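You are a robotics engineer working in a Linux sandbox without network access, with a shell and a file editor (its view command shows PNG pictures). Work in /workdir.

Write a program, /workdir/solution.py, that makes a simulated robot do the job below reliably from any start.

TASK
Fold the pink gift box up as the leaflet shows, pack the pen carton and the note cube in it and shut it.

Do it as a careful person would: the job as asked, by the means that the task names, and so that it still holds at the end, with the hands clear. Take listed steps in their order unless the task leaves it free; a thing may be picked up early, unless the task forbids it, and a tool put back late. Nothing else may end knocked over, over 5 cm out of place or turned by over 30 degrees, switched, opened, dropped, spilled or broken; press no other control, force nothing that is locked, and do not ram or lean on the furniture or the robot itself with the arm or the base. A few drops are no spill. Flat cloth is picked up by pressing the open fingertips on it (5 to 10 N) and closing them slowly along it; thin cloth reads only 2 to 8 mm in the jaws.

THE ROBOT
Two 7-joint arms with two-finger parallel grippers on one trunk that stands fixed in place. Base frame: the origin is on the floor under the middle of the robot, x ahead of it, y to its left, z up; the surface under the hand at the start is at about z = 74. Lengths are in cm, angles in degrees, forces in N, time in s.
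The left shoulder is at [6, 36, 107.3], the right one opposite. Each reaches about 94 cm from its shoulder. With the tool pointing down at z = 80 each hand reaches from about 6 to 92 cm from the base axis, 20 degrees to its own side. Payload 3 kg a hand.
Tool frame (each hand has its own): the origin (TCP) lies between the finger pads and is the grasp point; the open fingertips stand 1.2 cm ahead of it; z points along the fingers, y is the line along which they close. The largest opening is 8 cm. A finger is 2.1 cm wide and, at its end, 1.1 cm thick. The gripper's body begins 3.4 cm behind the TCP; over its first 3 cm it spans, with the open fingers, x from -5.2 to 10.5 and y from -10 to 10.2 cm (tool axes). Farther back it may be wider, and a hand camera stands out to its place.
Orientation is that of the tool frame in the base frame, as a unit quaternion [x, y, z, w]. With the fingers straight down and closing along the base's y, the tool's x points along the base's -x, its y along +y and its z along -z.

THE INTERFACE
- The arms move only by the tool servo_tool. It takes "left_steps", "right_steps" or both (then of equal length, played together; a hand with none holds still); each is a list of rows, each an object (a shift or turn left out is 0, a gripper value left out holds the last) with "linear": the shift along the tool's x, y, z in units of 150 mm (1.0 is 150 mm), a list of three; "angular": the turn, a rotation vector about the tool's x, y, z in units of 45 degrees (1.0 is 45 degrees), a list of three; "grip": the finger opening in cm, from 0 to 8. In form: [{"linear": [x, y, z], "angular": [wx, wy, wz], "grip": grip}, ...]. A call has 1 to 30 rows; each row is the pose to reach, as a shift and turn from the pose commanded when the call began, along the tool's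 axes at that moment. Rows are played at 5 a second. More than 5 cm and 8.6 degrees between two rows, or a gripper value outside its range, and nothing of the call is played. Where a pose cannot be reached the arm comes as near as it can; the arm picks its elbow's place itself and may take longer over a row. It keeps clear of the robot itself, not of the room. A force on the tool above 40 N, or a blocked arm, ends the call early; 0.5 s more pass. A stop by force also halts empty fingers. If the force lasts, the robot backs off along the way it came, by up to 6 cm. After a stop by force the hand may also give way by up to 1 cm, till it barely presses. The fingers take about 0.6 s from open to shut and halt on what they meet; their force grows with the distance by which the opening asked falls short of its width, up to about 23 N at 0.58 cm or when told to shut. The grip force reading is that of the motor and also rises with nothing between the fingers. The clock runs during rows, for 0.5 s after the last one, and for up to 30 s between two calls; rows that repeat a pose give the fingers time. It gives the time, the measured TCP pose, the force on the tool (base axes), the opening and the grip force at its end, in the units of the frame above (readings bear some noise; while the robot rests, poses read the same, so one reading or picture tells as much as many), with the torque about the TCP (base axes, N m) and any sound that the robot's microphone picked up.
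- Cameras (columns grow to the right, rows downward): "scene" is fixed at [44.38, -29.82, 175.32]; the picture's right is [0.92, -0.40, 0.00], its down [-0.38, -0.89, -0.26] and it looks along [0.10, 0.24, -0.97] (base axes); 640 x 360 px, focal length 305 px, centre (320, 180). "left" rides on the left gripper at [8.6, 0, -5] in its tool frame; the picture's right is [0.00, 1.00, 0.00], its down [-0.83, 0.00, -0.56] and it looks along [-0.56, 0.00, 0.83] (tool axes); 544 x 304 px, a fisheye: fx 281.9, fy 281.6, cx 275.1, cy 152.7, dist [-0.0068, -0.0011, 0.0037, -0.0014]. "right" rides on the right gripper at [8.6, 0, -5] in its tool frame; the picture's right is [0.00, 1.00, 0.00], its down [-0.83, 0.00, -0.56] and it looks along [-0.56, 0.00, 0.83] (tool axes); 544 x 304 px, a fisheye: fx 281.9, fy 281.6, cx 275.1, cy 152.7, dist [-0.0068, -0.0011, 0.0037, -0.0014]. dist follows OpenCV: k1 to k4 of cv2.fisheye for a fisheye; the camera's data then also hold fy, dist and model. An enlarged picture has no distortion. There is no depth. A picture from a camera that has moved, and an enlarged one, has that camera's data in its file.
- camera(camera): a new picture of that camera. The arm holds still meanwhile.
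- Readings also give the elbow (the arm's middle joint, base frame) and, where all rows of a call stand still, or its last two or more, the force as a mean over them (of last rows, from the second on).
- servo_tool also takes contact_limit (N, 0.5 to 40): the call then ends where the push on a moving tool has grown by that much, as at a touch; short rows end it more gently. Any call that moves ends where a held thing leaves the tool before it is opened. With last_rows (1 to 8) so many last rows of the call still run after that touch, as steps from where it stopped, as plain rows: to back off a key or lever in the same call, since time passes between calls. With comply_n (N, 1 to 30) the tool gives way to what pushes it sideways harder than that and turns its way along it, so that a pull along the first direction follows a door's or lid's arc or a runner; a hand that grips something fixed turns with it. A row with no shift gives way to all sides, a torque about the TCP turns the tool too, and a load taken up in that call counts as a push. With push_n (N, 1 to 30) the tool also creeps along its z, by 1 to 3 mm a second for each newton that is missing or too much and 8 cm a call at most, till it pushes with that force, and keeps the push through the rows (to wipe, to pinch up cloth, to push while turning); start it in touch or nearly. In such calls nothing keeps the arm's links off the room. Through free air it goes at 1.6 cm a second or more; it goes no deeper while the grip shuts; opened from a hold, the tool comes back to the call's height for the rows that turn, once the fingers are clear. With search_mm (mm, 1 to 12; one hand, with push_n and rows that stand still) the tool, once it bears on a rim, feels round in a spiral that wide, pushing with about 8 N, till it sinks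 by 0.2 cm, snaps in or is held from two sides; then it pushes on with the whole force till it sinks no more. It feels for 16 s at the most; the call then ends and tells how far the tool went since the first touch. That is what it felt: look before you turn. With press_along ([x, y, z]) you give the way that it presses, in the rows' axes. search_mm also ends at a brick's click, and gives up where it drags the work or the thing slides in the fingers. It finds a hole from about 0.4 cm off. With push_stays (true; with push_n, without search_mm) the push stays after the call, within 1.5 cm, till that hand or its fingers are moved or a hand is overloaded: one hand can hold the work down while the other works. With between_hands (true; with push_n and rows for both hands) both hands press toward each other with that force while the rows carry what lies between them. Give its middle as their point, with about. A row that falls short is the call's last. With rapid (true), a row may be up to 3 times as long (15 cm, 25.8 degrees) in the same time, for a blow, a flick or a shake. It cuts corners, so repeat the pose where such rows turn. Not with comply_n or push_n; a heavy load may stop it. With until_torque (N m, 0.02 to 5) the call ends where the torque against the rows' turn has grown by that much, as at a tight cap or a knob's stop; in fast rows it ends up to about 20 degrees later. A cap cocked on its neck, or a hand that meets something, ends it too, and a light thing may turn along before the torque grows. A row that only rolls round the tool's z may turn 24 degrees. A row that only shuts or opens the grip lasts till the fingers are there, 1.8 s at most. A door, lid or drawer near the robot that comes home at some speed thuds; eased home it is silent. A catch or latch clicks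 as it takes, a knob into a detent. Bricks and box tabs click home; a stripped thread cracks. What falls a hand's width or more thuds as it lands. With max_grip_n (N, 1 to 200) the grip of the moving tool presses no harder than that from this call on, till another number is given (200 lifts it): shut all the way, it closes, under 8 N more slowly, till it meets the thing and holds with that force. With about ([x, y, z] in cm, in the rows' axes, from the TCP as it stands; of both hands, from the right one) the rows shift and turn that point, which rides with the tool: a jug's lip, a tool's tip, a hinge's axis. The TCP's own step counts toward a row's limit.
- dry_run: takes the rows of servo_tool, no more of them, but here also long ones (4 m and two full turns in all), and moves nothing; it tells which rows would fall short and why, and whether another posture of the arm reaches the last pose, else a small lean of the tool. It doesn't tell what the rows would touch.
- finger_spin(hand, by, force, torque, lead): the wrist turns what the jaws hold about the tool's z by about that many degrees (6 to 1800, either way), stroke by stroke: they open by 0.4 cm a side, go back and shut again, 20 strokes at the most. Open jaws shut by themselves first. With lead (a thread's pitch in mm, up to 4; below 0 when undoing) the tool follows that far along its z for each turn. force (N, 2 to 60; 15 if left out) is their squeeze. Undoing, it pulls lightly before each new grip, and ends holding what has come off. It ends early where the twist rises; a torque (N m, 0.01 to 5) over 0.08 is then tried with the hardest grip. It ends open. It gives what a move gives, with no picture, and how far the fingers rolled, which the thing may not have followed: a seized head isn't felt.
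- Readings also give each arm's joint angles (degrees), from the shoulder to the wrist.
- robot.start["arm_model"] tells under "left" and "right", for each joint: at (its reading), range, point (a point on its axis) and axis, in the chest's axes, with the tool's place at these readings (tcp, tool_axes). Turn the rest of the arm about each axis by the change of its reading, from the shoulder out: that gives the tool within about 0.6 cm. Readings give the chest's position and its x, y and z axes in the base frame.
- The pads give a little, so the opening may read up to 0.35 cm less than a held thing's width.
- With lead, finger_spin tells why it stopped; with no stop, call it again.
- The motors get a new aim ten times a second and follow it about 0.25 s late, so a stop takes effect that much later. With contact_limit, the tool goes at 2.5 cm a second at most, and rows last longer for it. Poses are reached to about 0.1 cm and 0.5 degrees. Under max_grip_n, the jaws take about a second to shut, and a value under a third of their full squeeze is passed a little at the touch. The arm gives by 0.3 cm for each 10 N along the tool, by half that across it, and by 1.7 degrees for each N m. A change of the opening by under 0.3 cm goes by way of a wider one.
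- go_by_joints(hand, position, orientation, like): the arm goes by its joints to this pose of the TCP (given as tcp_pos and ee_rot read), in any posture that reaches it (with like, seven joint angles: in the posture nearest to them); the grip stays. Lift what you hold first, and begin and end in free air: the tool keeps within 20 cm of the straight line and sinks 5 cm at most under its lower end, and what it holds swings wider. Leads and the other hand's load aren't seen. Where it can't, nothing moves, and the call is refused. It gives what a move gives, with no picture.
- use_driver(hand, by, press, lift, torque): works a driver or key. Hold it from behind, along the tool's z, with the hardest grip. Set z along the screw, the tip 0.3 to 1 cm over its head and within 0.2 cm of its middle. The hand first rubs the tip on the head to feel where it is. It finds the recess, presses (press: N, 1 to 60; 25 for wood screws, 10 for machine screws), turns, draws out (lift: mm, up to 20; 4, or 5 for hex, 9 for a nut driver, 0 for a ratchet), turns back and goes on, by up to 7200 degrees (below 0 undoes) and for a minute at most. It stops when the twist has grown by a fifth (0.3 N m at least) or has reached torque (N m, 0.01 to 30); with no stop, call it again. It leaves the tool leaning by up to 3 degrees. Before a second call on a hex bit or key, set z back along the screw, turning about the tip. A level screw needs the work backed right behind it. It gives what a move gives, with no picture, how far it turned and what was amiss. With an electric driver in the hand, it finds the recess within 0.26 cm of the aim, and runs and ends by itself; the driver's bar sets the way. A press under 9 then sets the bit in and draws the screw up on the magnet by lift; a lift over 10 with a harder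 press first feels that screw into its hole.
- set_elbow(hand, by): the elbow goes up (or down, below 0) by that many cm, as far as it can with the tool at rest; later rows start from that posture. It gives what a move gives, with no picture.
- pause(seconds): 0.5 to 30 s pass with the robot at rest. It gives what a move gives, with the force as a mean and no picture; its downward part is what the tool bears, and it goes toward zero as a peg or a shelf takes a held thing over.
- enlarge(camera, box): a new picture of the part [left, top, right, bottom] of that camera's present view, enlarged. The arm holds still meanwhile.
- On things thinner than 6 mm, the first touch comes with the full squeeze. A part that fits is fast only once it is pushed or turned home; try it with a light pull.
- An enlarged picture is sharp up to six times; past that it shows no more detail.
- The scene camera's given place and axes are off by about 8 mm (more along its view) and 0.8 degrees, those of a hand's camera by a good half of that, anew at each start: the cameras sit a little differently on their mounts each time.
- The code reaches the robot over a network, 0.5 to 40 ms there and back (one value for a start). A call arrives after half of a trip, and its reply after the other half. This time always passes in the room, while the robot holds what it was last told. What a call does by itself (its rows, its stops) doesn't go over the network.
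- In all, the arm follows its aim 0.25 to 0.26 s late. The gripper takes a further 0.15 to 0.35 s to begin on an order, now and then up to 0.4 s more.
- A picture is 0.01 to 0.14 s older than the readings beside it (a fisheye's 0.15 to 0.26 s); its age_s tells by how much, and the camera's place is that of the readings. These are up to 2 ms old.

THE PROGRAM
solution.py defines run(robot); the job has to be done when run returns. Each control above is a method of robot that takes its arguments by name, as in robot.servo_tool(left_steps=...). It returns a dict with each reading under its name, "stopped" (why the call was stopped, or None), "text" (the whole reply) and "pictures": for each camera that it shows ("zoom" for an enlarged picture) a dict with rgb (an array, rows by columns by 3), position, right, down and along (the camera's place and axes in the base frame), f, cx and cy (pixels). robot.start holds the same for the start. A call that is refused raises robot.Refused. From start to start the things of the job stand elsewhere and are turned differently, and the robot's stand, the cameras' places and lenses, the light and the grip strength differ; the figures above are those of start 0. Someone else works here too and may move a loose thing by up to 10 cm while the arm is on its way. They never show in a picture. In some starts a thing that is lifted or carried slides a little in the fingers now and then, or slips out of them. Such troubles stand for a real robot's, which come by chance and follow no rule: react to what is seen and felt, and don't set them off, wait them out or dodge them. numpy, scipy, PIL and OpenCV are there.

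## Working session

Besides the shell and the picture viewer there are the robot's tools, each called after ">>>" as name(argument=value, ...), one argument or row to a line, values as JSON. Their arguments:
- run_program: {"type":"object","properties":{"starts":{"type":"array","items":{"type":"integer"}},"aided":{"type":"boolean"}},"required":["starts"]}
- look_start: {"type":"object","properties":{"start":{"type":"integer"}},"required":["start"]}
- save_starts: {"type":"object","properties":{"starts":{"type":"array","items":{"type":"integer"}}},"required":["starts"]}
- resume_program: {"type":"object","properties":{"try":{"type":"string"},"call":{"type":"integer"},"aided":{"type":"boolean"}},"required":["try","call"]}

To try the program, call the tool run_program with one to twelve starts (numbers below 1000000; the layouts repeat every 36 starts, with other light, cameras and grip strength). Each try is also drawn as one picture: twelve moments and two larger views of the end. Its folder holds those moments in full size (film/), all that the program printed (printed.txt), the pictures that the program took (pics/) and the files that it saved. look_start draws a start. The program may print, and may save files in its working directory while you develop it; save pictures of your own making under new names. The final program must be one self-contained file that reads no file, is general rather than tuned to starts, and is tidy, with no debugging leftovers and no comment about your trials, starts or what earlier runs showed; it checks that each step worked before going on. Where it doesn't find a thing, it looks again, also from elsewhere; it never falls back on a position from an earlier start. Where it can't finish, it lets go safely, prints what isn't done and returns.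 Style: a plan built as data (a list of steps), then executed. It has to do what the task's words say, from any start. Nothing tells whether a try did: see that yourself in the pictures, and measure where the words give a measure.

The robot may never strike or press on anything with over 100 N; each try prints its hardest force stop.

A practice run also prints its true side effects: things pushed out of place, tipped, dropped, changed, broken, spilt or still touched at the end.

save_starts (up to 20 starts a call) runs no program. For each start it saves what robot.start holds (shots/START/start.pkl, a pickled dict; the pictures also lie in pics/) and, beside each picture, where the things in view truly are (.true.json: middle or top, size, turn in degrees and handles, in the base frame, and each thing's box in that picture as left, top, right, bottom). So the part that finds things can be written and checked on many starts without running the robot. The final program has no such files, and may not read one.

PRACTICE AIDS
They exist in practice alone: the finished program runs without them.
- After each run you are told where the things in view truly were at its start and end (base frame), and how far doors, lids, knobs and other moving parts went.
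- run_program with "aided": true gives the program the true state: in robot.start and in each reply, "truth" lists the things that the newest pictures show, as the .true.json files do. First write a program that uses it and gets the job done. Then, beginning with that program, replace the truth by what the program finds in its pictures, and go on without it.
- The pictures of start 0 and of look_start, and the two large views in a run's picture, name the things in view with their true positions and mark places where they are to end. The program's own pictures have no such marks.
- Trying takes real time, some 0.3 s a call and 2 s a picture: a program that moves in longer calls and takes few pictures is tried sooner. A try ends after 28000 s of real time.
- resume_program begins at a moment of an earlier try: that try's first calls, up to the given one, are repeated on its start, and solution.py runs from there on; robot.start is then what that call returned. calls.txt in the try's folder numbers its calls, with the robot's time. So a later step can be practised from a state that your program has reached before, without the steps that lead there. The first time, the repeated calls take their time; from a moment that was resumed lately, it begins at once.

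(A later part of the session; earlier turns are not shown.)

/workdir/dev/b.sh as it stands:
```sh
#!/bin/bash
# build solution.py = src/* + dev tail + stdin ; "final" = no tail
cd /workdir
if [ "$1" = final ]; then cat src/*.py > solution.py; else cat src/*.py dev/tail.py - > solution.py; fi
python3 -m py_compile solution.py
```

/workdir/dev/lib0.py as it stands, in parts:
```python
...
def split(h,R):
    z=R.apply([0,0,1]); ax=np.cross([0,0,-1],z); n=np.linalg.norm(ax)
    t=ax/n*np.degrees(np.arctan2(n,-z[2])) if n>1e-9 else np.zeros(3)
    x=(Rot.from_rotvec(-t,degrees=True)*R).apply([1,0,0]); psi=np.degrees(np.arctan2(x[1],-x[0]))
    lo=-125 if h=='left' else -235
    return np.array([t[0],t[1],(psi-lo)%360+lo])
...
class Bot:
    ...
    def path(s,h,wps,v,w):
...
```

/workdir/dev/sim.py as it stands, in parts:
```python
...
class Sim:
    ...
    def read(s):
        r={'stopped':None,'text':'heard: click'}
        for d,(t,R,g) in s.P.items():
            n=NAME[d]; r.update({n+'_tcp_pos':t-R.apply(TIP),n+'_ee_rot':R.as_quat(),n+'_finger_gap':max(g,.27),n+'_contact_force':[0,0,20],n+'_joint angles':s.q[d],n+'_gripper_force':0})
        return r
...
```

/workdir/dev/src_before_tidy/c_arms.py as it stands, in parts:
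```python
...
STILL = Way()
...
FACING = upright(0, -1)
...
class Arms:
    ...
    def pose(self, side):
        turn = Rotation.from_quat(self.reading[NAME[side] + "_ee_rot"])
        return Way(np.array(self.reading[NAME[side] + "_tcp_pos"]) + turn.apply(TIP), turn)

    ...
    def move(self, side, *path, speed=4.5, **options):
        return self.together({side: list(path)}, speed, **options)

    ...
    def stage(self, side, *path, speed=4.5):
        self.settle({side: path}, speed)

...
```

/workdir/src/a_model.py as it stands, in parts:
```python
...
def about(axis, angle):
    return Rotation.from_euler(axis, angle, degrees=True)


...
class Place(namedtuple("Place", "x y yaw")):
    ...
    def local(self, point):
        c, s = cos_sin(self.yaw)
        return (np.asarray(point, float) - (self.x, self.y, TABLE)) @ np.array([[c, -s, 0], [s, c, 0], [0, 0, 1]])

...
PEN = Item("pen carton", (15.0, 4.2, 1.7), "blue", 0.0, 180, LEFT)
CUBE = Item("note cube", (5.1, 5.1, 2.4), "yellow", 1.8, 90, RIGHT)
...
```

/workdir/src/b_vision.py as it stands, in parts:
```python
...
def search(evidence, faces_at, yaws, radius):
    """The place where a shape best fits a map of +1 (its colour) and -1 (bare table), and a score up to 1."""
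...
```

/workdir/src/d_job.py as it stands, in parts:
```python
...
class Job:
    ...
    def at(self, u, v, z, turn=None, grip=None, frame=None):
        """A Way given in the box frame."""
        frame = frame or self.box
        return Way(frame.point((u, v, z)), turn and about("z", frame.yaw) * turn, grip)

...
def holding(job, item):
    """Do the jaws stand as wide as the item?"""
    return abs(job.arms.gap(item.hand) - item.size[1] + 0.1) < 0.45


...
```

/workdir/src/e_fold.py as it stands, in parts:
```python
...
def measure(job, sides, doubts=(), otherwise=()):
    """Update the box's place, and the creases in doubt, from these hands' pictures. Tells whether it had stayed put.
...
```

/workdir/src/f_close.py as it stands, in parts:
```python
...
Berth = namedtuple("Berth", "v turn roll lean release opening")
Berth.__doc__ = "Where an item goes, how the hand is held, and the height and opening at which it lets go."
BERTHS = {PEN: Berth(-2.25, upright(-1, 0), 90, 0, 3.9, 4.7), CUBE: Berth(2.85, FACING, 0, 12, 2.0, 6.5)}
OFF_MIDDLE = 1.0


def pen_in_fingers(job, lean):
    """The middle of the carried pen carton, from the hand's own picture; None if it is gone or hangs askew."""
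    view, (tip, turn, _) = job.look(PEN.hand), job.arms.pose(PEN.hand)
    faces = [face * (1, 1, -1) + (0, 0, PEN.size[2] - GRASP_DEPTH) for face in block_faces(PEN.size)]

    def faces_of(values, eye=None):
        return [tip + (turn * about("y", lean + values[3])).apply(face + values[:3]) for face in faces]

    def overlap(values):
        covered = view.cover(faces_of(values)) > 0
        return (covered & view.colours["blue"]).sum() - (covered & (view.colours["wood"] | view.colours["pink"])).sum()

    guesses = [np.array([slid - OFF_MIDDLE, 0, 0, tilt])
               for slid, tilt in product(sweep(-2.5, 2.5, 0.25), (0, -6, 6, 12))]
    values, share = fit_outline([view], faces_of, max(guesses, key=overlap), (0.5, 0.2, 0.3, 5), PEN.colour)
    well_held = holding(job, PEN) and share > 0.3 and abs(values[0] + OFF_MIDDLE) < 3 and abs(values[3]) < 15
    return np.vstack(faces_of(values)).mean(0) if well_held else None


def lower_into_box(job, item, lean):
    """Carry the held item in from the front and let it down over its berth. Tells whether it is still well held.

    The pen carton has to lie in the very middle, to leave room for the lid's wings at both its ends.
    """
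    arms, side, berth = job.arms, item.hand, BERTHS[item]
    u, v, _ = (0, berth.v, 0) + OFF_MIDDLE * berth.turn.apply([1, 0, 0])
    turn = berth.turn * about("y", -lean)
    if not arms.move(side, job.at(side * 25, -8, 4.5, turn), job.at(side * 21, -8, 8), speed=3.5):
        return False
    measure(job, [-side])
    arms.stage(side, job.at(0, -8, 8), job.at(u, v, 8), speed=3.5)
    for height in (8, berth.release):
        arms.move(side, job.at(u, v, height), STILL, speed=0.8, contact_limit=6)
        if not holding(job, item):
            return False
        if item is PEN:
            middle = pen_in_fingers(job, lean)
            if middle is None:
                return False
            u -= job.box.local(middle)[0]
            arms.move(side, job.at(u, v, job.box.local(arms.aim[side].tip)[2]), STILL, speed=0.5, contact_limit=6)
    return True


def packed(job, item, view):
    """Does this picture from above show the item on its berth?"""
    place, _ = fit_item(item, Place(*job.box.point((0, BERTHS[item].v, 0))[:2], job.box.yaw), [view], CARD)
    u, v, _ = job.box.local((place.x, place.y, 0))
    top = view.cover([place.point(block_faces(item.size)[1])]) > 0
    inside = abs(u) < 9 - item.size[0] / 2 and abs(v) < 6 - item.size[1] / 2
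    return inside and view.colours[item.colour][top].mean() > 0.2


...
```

```bash
cd /workdir; ls runs/095_start100; ls runs/095_start100/pics | grep png | tail -16; tail -50 runs/095_start100/calls.txt | cut -c1-140
```

```text
calls.txt
film
film.png
pics
printed.txt
solution.py
329_left.png
334_right.png
338_left.png
341_left.png
346_left.png
350_left.png
351_right.png
354_right.png
359_left.png
367_right.png
371_left.png
372_right.png
379_right.png
380_left.png
382_left.png
391_left.png
296 642.9 s servo_tool
297 644.2 s servo_tool
298 645.5 s servo_tool
299 646.8 s servo_tool
300 646.9 s camera
301 649.2 s servo_tool
302 652.3 s servo_tool
303 653.7 s go_by_joints
304 653.7 s camera
305 653.8 s camera
306 656.6 s servo_tool
307 660.3 s go_by_joints
308 660.3 s camera
309 665.6 s servo_tool
310 667.3 s servo_tool
311 668.3 s servo_tool
312 670.2 s servo_tool
313 670.2 s camera
314 673.4 s servo_tool
315 674.3 s servo_tool
316 677.5 s servo_tool
317 678.8 s servo_tool
318 680.1 s servo_tool
319 681.6 s servo_tool
320 681.6 s camera
321 684.2 s servo_tool
322 685.3 s servo_tool
323 689.1 s go_by_joints
324 689.1 s camera
325 689.2 s camera
326 697.4 s servo_tool
327 700.0 s servo_tool
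328 700.7 s servo_tool
329 706.7 s servo_tool
330 709.0 s servo_tool
331 709.0 s camera
332 709.5 s camera
333 715.8 s servo_tool
334 715.8 s camera
335 719.9 s servo_tool
336 721.8 s servo_tool
337 724.1 s servo_tool
338 725.8 s servo_tool
339 728.3 s servo_tool
340 732.4 s servo_tool
341 734.0 s servo_tool
342 737.5 s pause
343 737.5 s camera
344 739.2 s servo_tool
345 743.6 s servo_tool
```

```bash
cd /workdir; cat > dev/inbox.py <<'E'
import sys,glob,os,cv2,numpy as np
tiles=[]
for d in sys.argv[1:]:
    calls=[l.split() for l in open(d+'/calls.txt') if l[0].isdigit()]
    pics=sorted(glob.glob(d+'/pics/*.png'),key=lambda p:int(os.path.basename(p).split('_')[0]))
    # the hand's last look down into the box: last right picture that is followed by a left+right pair
    names=[os.path.basename(p) for p in pics]
    k=[i for i in range(len(names)-2) if 'right' in names[i] and 'left' in names[i+1] and 'right' in names[i+2] and int(names[i+2][:3])-int(names[i+1][:3])==1]
    im=cv2.imread(pics[k[-1]])[:, 72:472]
    im=np.clip(im*1.35,0,255).astype(np.uint8)
    cv2.putText(im,d.split('_')[-1]+' '+names[k[-1]],(4,16),0,0.55,(0,255,255),1); tiles.append(im)
while len(tiles)%4: tiles.append(tiles[0]*0)
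cv2.imwrite('/tmp/inbox.png',np.vstack([np.hstack(tiles[i:i+4]) for i in range(0,len(tiles),4)]))
E
python3 dev/inbox.py runs/095*
```

```text
(no output)
```

View /tmp/inbox.png

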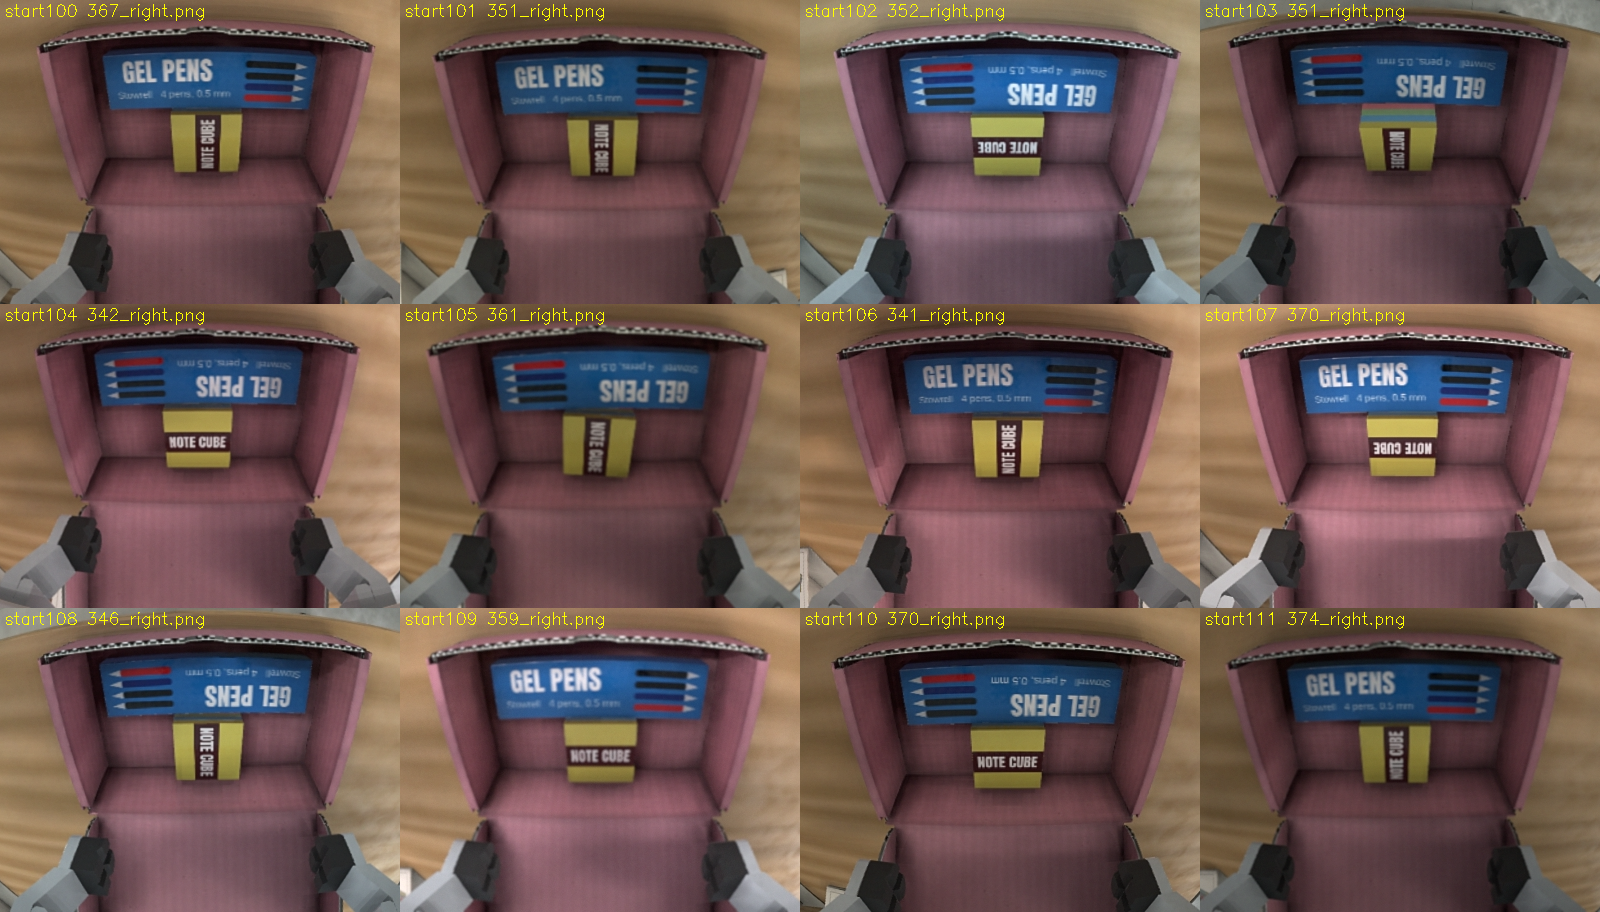

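```bash
cd /workdir; python3 dev/inbox.py runs/093*; for d in runs/093* runs/092* runs/089*; do echo "$d $(awk '/^== 29/{f=1} /^== 31/{f=0} f' $d/log.txt | grep -o 'cube([^)]*)\|pen([^)]*)' | tail -3 | tr '\n' ' ')"; done; awk '/^== 29/{f=1} /^== 31/{f=0} f' runs/093_start31/log.txt | cut -c1-190
```

```text
runs/093_start12 
runs/093_start23 
runs/093_start31 
runs/093_start51 
runs/093_start68 
runs/093_start70 
runs/093_start71 
runs/092_start51 
runs/092_start60 
runs/092_start61 
runs/092_start63 
runs/092_start65 
runs/092_start68 
runs/092_start69 
runs/092_start70 
runs/092_start71 
runs/089_start47 
runs/089_start50 
runs/089_start51 
runs/089_start55 
runs/089_start57 
runs/089_start71 
== 29 pack the pen carton after call 272 t=584.9 box(56.2, 0.0, -90.0, 0) lbe=90 lfe=90 liw=98 llw=95 low=90 lwt=81 rbe=90 rfe=90 riw=98 rlw=96 row=90 rwt=81
  #273 l(-26.0,19.2,12.8) g8.01 
    search_item pen carton [75.5 26 90] err [0 0 0] score 0.77
    fit_item [75.5 26.1 89.7] err [0 0.1 -0.3] share 0.91
  #275 l(-27.1,19.2,0.9) g8.01 
  #276 l(-27.1,19.2,0.9) g4.03 
  #277 l(-27.1,19.1,4.6) g4.03 
  #278 l(-21.3,-8.1,8.2) g4.03 
    fit_box [56.3 -0.1 -89.6] err [0.1 -0.1 0.4] share 0.87 {}
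  #280 l(-1.1,-2.4,8.1) g4.03 
  #281 l(-1.1,-2.3,8.1) g4.03 
    pen_in_fingers [0.26 -2.4 7.68]
  #283 l(-1.3,-2.3,8.1) g4.03 
  #284 l(-1.3,-2.3,4.0) g4.03 TOUCH 
    pen_in_fingers [0.04 -2.4 3.62]
  #286 l(-1.3,-2.3,4.0) g4.03 
  #287 l(-1.3,-2.2,4.0) g4.75 
  #288 l(-1.3,-2.2,9.0) g4.75 
  #289 l(0.0,-2.5,14.0) g8.0 
  #291 l(-27.1,-9.1,22.2) g8.0 
  #292 l(-27.0,-5.1,24.0) g8.0 r(27.0,-5.1,24.0) g7.94 
    fit_box [56.2 0 -89.8] err [0.1 0 0.2] share 0.84 {'back': 84, 'lid': -32}
    fit_item [54 0.2 -90] err [-0.1 0.1 0] share 0.99
    packed True
== 30 pack the note cube after call 294 t=619.3 box(56.1, 0.0, -90.0, 0) lbe=90 lfe=90 liw=98 llw=95 low=90 lwt=81 rbe=90 rfe=90 riw=98 rlw=96 row=90 rwt=81
  #295 r(22.5,22.0,12.9) g7.94 
    search_item note cube [81 -22 0] err [0.1 0.3 0] score 0.75
    fit_item [81 -22.3 0.1] err [0.1 0 0.1] share 0.85
  #297 r(22.2,24.2,1.2) g7.94 
  #298 r(22.1,24.2,1.2) g5.02 
  #299 r(22.3,24.2,4.3) g5.02 
  #300 r(21.0,-7.7,7.8) g5.02 
    fit_box [56.2 0.1 -90.1] err [0.1 0.1 -0.1] share 0.90 {}
  #302 r(-0.2,2.0,7.5) g5.02 
  #303 r(-0.1,1.9,8.1) g5.02 
  #304 r(0.1,2.0,3.2) g5.02 TOUCH 
  #305 r(0.1,2.0,3.2) g6.54 
  #306 r(-0.1,2.0,8.2) g6.54 
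  #307 r(-0.1,0.1,14.0) g7.99 
  #309 r(27.1,-9.1,22.0) g7.99 
  #310 l(-27.0,-5.0,23.9) g8.0 r(27.0,-5.1,24.0) g7.99 
    fit_box [56.2 0 -89.8] err [0.1 0 0.2] share 0.82 {'back': 84, 'lid': -32}
    fit_item [58.9 0 -88.1] err [0 0 1.9] share 0.39
    packed True
```

View /tmp/inbox.png

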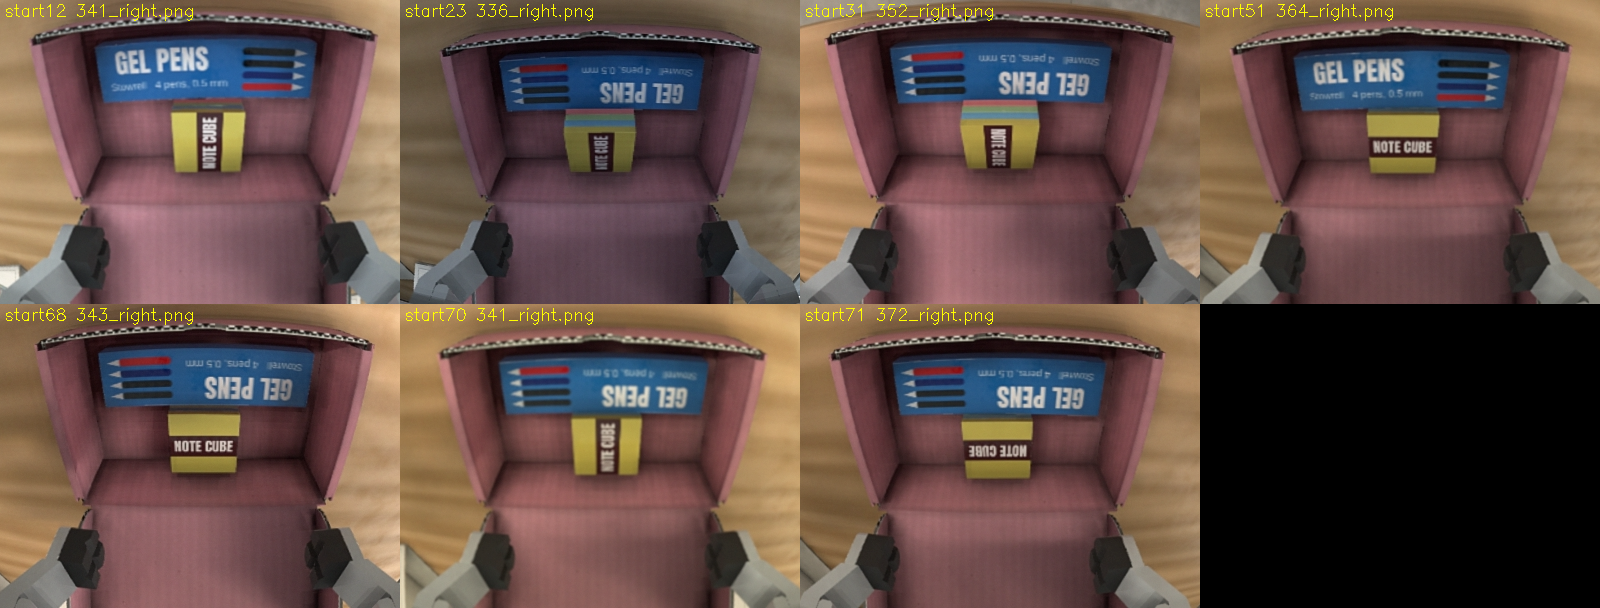

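```bash
cd /workdir; cat dev/tail.py | head -120; ls runs/093_start12 | head -50
```

```text
# ======== DEV TAIL
import pickle,traceback,time as _t
np.set_printoptions(precision=2,suppress=True,linewidth=220,formatter={'float_kind':lambda x:'%g'%(round(x,2)+0)})
def log(*a): print(*a,file=open('log.txt','a'))
class Spy:
    def __init__(s,r,n0=0): s.r=r; s.start=r.start; s.Refused=r.Refused; s.n=n0; s.T={}; s.seen=[]; s.job=None; s.note(r.start); s.verbose=True; s.t=0
    def note(s,r):
        t=r.get('truth')
        if t:
            if isinstance(t,dict): t=t.get('things',[])
            s.seen=[]
            for x in t:
                n=x['name'].replace('pink gift box ','').replace('pink gift box','box'); s.T[n]=x; s.seen.append(n)
    def __getattr__(s,name):
        f=getattr(s.r,name)
        def call(**k):
            try: r=f(**k)
            except s.Refused as e: log('! REFUSED',name,str(e)[:150]); raise
            s.n+=1; s.note(r); s.t=r.get('time_s',s.t)
            if name in('servo_tool','go_by_joints','set_elbow'):
                msg=[l[:150] for l in r['text'].split('\n') if not l.startswith(('time_s','left_','right_','chest','left joints','right joints','stops so far'))]
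                msg=['TOUCH' if 'as much as was asked' in m else m for m in msg]
                B=s.job.box or ROOM; o=[]
                for h in ('left','right'):
                    if h+'_steps' in k or k.get('hand')==h:
                        R=Rotation.from_quat(r[h+'_ee_rot']); F=about('z',-B.yaw).apply(r[h+'_contact_force'])
                        q=B.local(np.array(r[h+'_tcp_pos'])+R.apply(TIP)); o.append(f"{h[0]}({q[0]:.1f},{q[1]:.1f},{q[2]:.{2 if abs(q[2])<.7 else 1}f})"+(f" F{F.round()}" if np.linalg.norm(F)>2.5 else '')+f" g{r[h+'_finger_gap']}"+(f" J{np.round(r[h+'_joint angles']).astype(int)}" if msg and msg!=['TOUCH'] else ''))
                    elif np.linalg.norm(r[h+'_contact_force'])>4: o.append(f"[{h[0]}F{about('z',-B.yaw).apply(r[h+'_contact_force']).round()}]")
                print(s.n,*[f"{h[0]} {np.round(r[h+'_joint angles']).astype(int).tolist()} {r[h+'_gripper_force']}" for h in ('left','right')],name,file=open('jlog.txt','a'))
                log('!' if msg and msg!=['TOUCH'] else ' ',f'#{s.n}',*o,*msg,s.angles())
            return r
        return call
    def angles(s,full=False):
        A={''.join(w[0] for w in n.split()):round(s.T[n]['now']) for n in sorted(s.seen) if 'now' in s.T[n]}
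        old=s.__dict__.setdefault('old',{}); d={k:v for k,v in A.items() if abs(v-old.get(k,0))>(-1 if full and v else 1)}; old.update(d)
        b=s.T.get('box'); bb=b and (b['centre'][0],b['centre'][1],b['yaw'],b['tilt']); out=''
        if bb and (full or np.abs(np.subtract(bb,s.__dict__.get('ob',(0,0,0,0)))).max()>.25): s.ob=bb; out='box%s '%(bb,)
        return out+' '.join(f'{k}={v}' for k,v in d.items())
def _wrap(name,show):
    f=globals()[name]
    def g(*a,**k):
        r=f(*a,**k); log('   ',name,show(a,r)); return r
    globals()[name]=g
def _err(p,n,per=360):
    t=SPY.T.get(n)
    return np.array(p).round(1) if not t else f"{np.array(p).round(1)} err {np.array([p.x-t['centre'][0],p.y-t['centre'][1],wrapped(p.yaw-t['yaw'],per)]).round(1)}"
_wrap('fit_box',lambda a,r:f"{_err(r[0],'box')} share {r[2]:.2f} { {k:round(r[1][k]) for k in a[2]} }")
_wrap('calibrate',lambda a,r:f"{_err(r[0],'box')} share {r[1]:.2f} {a[2][LEFT]} {a[2][RIGHT]}")
_wrap('fit_item',lambda a,r:f"{_err(r[0],a[0].name,a[0].period)} share {r[1]:.2f}")
_wrap('search_item',lambda a,r:f"{a[0].name} {_err(r[1],a[0].name,a[0].period)} score {r[0]:.2f}")
_wrap('packed',lambda a,r:r)
_wrap('lid_stands_open',lambda a,r:r)
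_wrap('press_lid_home',lambda a,r:r)
_wrap('pen_in_fingers',lambda a,r:r if r is None else a[0].box.local(r))
_wrap('search_box',lambda a,r:_err(r,'box'))
def dev(robot,first=0,last=None,state=None,n0=0,plan=None,peek=True):
    global SPY
    SPY=Spy(robot,n0); job=SPY.job=Job(SPY)
    if state:
        import base64,zlib
        S=pickle.loads(zlib.decompress(base64.b64decode(state)))
        for k in ('box','edge_place','flat_place','work_place'): S[k]=Place(*S[k])
        S['items']={it:Place(*S['items'][it.name]) for it in ITEMS}
        job.arms.aim={s:Way(p,Rotation.from_quat(q)) for s,(p,q) in S.pop('aim').items()}
        A=S.pop('anchor'); job.__dict__.update(S)
        if A:
            job.anchor=Anchor(job,*A[:4])
            if len(A)>4: job.anchor.frame=Place(*A[4])
    for number,(title,step,*d) in list(enumerate(plan or PLAN))[first:last]:
        if job.table is not None:
            S={k:v for k,v in job.__dict__.items() if k not in('robot','arms')}
            for k in ('box','edge_place','flat_place','work_place'): S[k]=tuple(S[k])
            S['items']={it.name:tuple(p) for it,p in job.items.items()}; S['aim']={s:(w.tip,w.turn.as_quat()) for s,w in job.arms.aim.items()}
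            S['anchor']=job.anchor and (job.anchor.side,job.anchor.u,job.anchor.lean,job.anchor.out,tuple(job.anchor.frame))
            pickle.dump(S,open(f'state_{number}_{SPY.n}.pkl','wb'))
        n=SPY.n
        if peek and number>4: SPY.camera(camera='scene')
        log(f'== {number} {title} after call {n} t={SPY.t}',SPY.angles(True))
        try: step(job,*d)
        except Exception as e:
            log('FAILED',number,title,repr(e),traceback.format_exc()[-700:] if not isinstance(e,Failed) else ''); print('FAILED',title,e); break
        if step is survey: log('   places',np.array([job.edge_place,job.flat_place,job.work_place])[:,:2].round(1).tolist())
    else:
        if peek: SPY.camera(camera='scene')
        log('== END',SPY.n,SPY.t,SPY.angles(True))
    return job
calls.txt
film
film.png
jlog.txt
log.txt
pics
printed.txt
solution.py
state_10_111.pkl
state_11_120.pkl
state_12_128.pkl
state_13_133.pkl
state_14_139.pkl
state_15_149.pkl
state_16_150.pkl
state_17_154.pkl
state_18_165.pkl
state_19_174.pkl
state_1_10.pkl
state_20_186.pkl
state_21_194.pkl
state_22_199.pkl
state_23_208.pkl
state_24_215.pkl
state_25_223.pkl
state_26_234.pkl
state_27_241.pkl
state_28_251.pkl
state_29_260.pkl
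state_2_20.pkl
state_30_283.pkl
state_31_301.pkl
state_3_30.pkl
state_4_44.pkl
state_5_57.pkl
state_6_66.pkl
state_7_77.pkl
state_8_90.pkl
state_9_100.pkl
```

```bash
cd /workdir; for s in 12 23; do awk '/^== 29/{f=1} /^== 31/{f=0} f' runs/093_start$s/log.txt | cut -c1-150; done
```

```text
== 29 pack the pen carton after call 260 t=568.1 box(55.1, 8.9, -90.0, 0) lbe=90 lfe=90 liw=98 llw=94 low=90 lwt=81 rbe=90 rfe=90 riw=98 rlw=96 row=90
  #261 l(-38.4,6.0,13.0) g7.99 
    search_item pen carton [61.5 47.5 0] err [0.2 -0.2 0] score 0.77
    fit_item [61.3 47.6 0] err [0 -0.1 0] share 0.96
  #263 l(-38.6,5.7,0.61) g7.99 
  #264 l(-38.6,5.7,0.60) g4.0 
  #265 l(-38.5,5.7,4.3) g4.0 
  #266 l(-21.2,-7.8,7.8) g4.0 
    fit_box [55.1 8.9 -89.3] err [0 0 0.7] share 0.87 {}
  #268 l(-0.9,-1.8,8.0) g4.0 
  #269 l(-1.0,-2.3,8.1) g4.0 
    pen_in_fingers [0 -2.52 8.01]
  #271 l(-1.0,-2.3,8.1) g4.0 
  #272 l(-1.1,-2.3,4.0) g4.0 
    pen_in_fingers [-0.12 -2.53 4.02]
  #274 l(-1.0,-2.3,4.0) g4.0 
  #275 l(-1.0,-2.3,4.0) F[0 0 3] g4.75 box(55.1, 8.8, -91.0, 0) 
  #276 l(-1.1,-2.4,9.0) g4.75 box(55.1, 8.9, -90.0, 0) l=-32
  #277 l(-0.2,-2.8,14.2) g7.99 
  #279 l(-27.1,-9.0,22.0) g7.99 
  #280 l(-27.1,-4.9,23.8) g7.99 r(27.0,-5.0,24.0) g7.96 
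  #281 l(-27.0,-4.9,23.8) g7.99 
    fit_box [55.1 9 -90.1] err [0 0.1 -0.1] share 0.86 {'back': 84, 'lid': -33}
    fit_item [52.6 9.1 -89.7] err [-0.2 0 0.3] share 0.99
    packed True
== 30 pack the note cube after call 283 t=602.8 box(55.1, 8.9, -90.0, 0) lbe=90 lfe=90 liw=98 llw=94 low=90 lwt=81 rbe=90 rfe=90 riw=98 rlw=96 row=90 
  #284 r(22.9,17.0,12.7) g7.96 
    search_item note cube [74.5 -13.5 0] err [0.1 0.2 0] score 0.76
    fit_item [74.4 -13.5 0.5] err [0 0.2 0.5] share 0.87
  #286 r(22.3,18.0,1.4) g7.96 
  #287 r(22.3,18.0,1.4) g5.01 
  #288 r(22.3,18.1,4.3) g5.01 
  #289 r(20.8,-8.5,7.8) g5.01 
    fit_box [55.2 9 -90.7] err [0.1 0.1 -0.7] share 0.89 {}
  #291 r(-0.4,1.6,8.1) g5.01 
  #292 r(0.1,1.8,8.0) g5.01 
  #293 r(-0.1,1.8,2.0) F[0 1 3] g5.01 
  #294 r(-0.1,1.7,2.0) F[2 0 4] g6.49 
  #295 r(0.2,1.8,6.8) g6.49 
  #296 r(-0.0,-0.0,13.9) g7.98 
  #298 r(27.1,-9.3,21.9) g7.98 
  #299 l(-27.0,-5.1,23.9) g7.99 r(27.0,-5.2,23.8) g7.98 
    fit_box [55.1 9 -90.1] err [0.1 0.2 -0.1] share 0.84 {'back': 85, 'lid': -34}
    fit_item [58.5 9.2 -91] err [0.3 0.1 0] share 0.74
    packed True
== 29 pack the pen carton after call 256 t=574.1 box(55.7, -0.2, -90.0, 0) lbe=90 lfe=90 liw=99 llw=94 low=90 lwt=81 rbe=90 rfe=90 riw=98 rlw=96 row=9
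  #257 l(-26.3,18.0,13.0) g7.99 
    search_item pen carton [74 26.5 90] err [0.1 0.4 0] score 0.81
    fit_item [73.9 26.3 90.2] err [0 0.2 0.2] share 0.97
  #259 l(-27.3,17.9,0.7) g7.99 
  #260 l(-27.3,17.9,0.69) g4.02 
  #261 l(-27.2,18.0,4.5) g4.02 
  #262 l(-20.9,-8.2,8.0) g4.02 
    fit_box [55.8 -0.1 -89.7] err [0.1 0.1 0.3] share 0.92 {}
  #264 l(-1.1,-2.6,8.1) g4.02 
  #265 l(-1.0,-2.2,8.0) g4.02 
    pen_in_fingers [0.19 -2.22 8]
  #267 l(-1.1,-2.1,8.0) g4.02 
  #268 l(-1.1,-2.2,4.0) F[-2 -1 2] g4.02 
    pen_in_fingers [0.11 -2.22 3.97]
  #270 l(-1.1,-2.2,4.0) F[0 0 4] g4.02 
  #271 l(-1.1,-2.2,4.0) g4.74 
  #272 l(-1.2,-2.1,8.9) g4.74 l=-33
  #273 l(0.0,-2.4,14.0) g8.01 
  #275 l(-27.2,-8.8,21.9) g8.01 
  #276 l(-27.0,-4.7,23.9) g8.01 r(27.0,-5.0,24.1) g7.97 
    fit_box [55.9 0 -90.5] err [0.1 0.2 -0.5] share 0.89 {'back': 83, 'lid': -33}
    fit_item [53.8 0 -90.5] err [0 0.1 -0.5] share 0.98
    packed True
== 30 pack the note cube after call 278 t=609.7 box(55.8, -0.2, -90.0, 0) lbe=90 lfe=90 liw=99 llw=94 low=90 lwt=81 rbe=90 rfe=90 riw=98 rlw=96 row=90
  #279 r(40.9,-8.9,12.6) g7.97 
  #280 r(40.9,-8.9,12.6) g7.97 
    search_item note cube [49 -41 18] err [0.2 0.4 -1] score 0.75
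    fit_item [48.9 -41.1 18.9] err [0.1 0.3 -0.1] share 0.92
  #282 r(41.5,-7.5,1.3) g7.97 
  #283 r(41.5,-7.5,1.3) g4.98 
  #284 r(41.5,-7.5,4.5) g4.98 
  #285 r(21.1,-8.1,7.8) g4.98 
    fit_box [55.9 0 -90.6] err [0.1 0.2 -0.6] share 0.91 {}
  #287 r(-0.2,1.9,7.8) g4.98 
  #288 r(0.1,1.9,8.1) g4.98 
  #289 r(0.2,2.0,3.3) g4.98 TOUCH 
  #290 r(0.2,2.0,3.3) g6.49 
  #291 r(0.2,1.8,8.3) g6.49 
  #292 r(-0.1,-0.0,14.0) g7.99 
  #294 r(27.0,-9.0,22.0) g7.99 
  #295 l(-27.1,-5.0,24.0) g8.01 r(27.0,-5.1,23.8) g7.99 
  #296 r(27.0,-5.1,23.8) g7.99 
    fit_box [55.9 0 -90.4] err [0.1 0.2 -0.4] share 0.90 {'back': 84, 'lid': -33}
    fit_item [58.8 0 -90.3] err [0.1 0.3 -0.3] share 0.48
    packed True
```

```bash
cd /workdir; cat > dev/berth.py <<'E'
import sys,re,numpy as np
for d in sys.argv[1:]:
    L=open(d+'/log.txt').read().split('\n'); out=[]
    for i,l in enumerate(L):
        if 'packed' in l and 'fit_item' in L[i-1]:
            def tr(s):
                m=re.search(r'\[([^\]]*)\] err \[([^\]]*)\]',s); return np.array(m[1].split(),float)-np.array(m[2].split(),float)
            it,bx=tr(L[i-1]),tr(L[i-2]); c,s=np.cos(np.radians(bx[2])),np.sin(np.radians(bx[2])); dx=it[:2]-bx[:2]
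            out.append(f"u={dx@[c,s]:.2f} v={dx@[-s,c]:.2f} share={L[i-1].split()[-1]}")
    seg=L[[i for i,l in enumerate(L) if l.startswith('== 30')][0]:] if any(l.startswith('== 30') for l in L) else []
    low=[re.search(r'#\d+ (r\([^)]*\)[^g]*)g[45]\.\d+ *(TOUCH)?',l) for l in seg[:30]]
    low=[m[1]+(m[2] or '') for m in low if m and abs(float(m[1][2:].split(',')[0]))<2 and float(m[1].split(',')[2].split(')')[0])<5]
    print(d[5:],*out,low,sep=' | ')
E
python3 dev/berth.py runs/089* runs/092* runs/093*
```

```text
089_start47 | u=-0.00 v=-2.10 share=0.98 | u=-0.10 v=2.60 share=0.79 | ['r(0.1,2.0,2.2) ']
089_start50 | u=-0.20 v=-2.10 share=0.97 | u=-0.10 v=2.60 share=0.45 | ['r(-0.1,1.7,3.6) TOUCH']
089_start51 | u=-0.10 v=-1.90 share=0.97 | []
089_start55 | u=-0.10 v=-2.00 share=0.98 | u=0.00 v=2.70 share=0.70 | ['r(-0.0,1.8,2.0) F[-2 0 3] ']
089_start57 | u=-0.20 v=-1.80 share=0.91 | u=-0.20 v=3.00 share=0.35 | ['r(0.2,1.8,3.4) TOUCH']
089_start71 | u=0.10 v=-2.00 share=0.96 | u=-0.10 v=2.90 share=0.67 | ['r(-0.1,1.9,2.1) ']
092_start51 | []
092_start60 | u=-0.34 v=-2.19 share=0.86 | u=-0.05 v=2.90 share=0.76 | ['r(-0.1,2.0,2.1) ']
092_start61 | u=0.10 v=-2.20 share=0.98 | u=-0.10 v=2.80 share=0.73 | ['r(0.1,1.9,2.0) ']
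092_start63 | u=0.10 v=-1.80 share=0.88 | u=0.00 v=2.90 share=0.65 | ['r(0.1,1.9,3.3) TOUCH']
092_start65 | u=-0.10 v=-2.10 share=0.94 | u=-0.20 v=2.90 share=0.58 | ['r(-0.1,1.8,2.0) TOUCH']
092_start68 | u=-0.10 v=-1.80 share=0.97 | u=-0.10 v=2.90 share=0.75 | ['r(-0.0,1.9,2.1) ']
092_start69 | u=-0.30 v=-2.10 share=0.99 | u=-0.30 v=2.60 share=0.83 | ['r(-0.1,1.7,2.0) ']
092_start70 | u=-0.20 v=-2.00 share=0.98 | []
092_start71 | u=-0.00 v=-2.10 share=0.97 | u=0.10 v=2.80 share=0.68 | ['r(0.2,2.0,2.0) ']
093_start12 | u=-0.20 v=-2.30 share=0.99 | u=-0.30 v=3.20 share=0.74 | ['r(-0.1,1.8,2.0) F[0 1 3] ']
093_start23 | u=-0.10 v=-2.00 share=0.98 | u=0.10 v=2.90 share=0.48 | ['r(0.2,2.0,3.3) TOUCH']
093_start31 | u=-0.10 v=-2.00 share=0.99 | u=0.00 v=2.80 share=0.39 | ['r(0.1,2.0,3.2) TOUCH']
093_start51 | u=-0.13 v=-2.00 share=0.97 | u=-0.05 v=2.90 share=0.52 | ['r(-0.1,1.9,2.1) ']
093_start68 | u=-0.20 v=-2.20 share=0.97 | u=0.00 v=2.90 share=0.69 | ['r(-0.0,1.9,2.0) ']
093_start70 | u=-0.10 v=-2.00 share=0.99 | u=-0.40 v=2.80 share=0.78 | ['r(-0.3,1.7,2.1) ']
093_start71 | u=-0.20 v=-2.00 share=0.97 | u=-0.10 v=2.90 share=0.69 | ['r(-0.0,2.0,2.1) ']
```

```bash
cd /workdir; python3 - <<'E'
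s=open('src/f_close.py').read()
a=s.index('def lower_into_box'); b=s.index('def packed')
s=s[:a]+'''def let_pen_down(job, u, v, lean):
    """The carton has to lie in the very middle, to leave room for the lid's wings at both its ends."""
    arms, side = job.arms, PEN.hand
    for height in (CARRYING, BERTHS[PEN].release):
        arms.move(side, job.at(u, v, height), STILL, speed=0.8, contact_limit=6)
        middle = pen_in_fingers(job, lean) if holding(job, PEN) else None
        if middle is None:
            return False
        u -= job.box.local(middle)[0]
        arms.move(side, job.at(u, v, job.box.local(arms.aim[side].tip)[2]), STILL, speed=0.5, contact_limit=6)
    return True


def let_cube_down(job, u, v):
    """A cube that comes to stand on the pen carton's edge is tried again a little further back."""
    arms, side, release = job.arms, CUBE.hand, BERTHS[CUBE].release
    for further in (0, 0.3, 0.6):
        height = job.box.local(arms.pose(side).tip)[2]
        if height > release + 0.6 and holding(job, CUBE):
            arms.move(side, job.at(u, v + further, min(height + 0.4, CARRYING)), STILL, speed=0.8)
            arms.move(side, job.at(u, v + further, release), STILL, speed=0.8, contact_limit=6)
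    return holding(job, CUBE)


def lower_into_box(job, item, lean):
    """Carry the held item in from the front and let it down over its berth. Tells whether it is still well held."""
    arms, side, berth = job.arms, item.hand, BERTHS[item]
    u, v, _ = (0, berth.v, 0) + OFF_MIDDLE * berth.turn.apply([1, 0, 0])
    turn = berth.turn * about("y", -lean)
    if not arms.move(side, job.at(side * 25, -8, 4.5, turn), job.at(side * 21, -8, CARRYING), speed=3.5):
        return False
    measure(job, [-side])
    arms.stage(side, job.at(0, -8, CARRYING), job.at(u, v, CARRYING), speed=3.5)
    return let_pen_down(job, u, v, lean) if item is PEN else let_cube_down(job, u, v)


'''+s[b:]
s=s.replace("CUBE: Berth(2.85, FACING","CUBE: Berth(3.05, FACING").replace("OFF_MIDDLE = 1.0\n","OFF_MIDDLE, CARRYING = 1.0, 8.0\n")
s=s.replace("abs(v) < 6 - item.size[1] / 2","abs(v) < 6.6 - item.size[1] / 2")
s=s.replace("well_held = holding(job, PEN) and share > 0.3","well_held = share > 0.3")
open('src/f_close.py','w').write(s)
E
echo "def run(robot): dev(robot,peek=False)" | dev/b.sh; grep -n "well_held" src/f_close.py
```

```text
86:    well_held = share > 0.3 and abs(values[0] + OFF_MIDDLE) < 3 and abs(values[3]) < 15
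87:    return np.vstack(faces_of(values)).mean(0) if well_held else None
```

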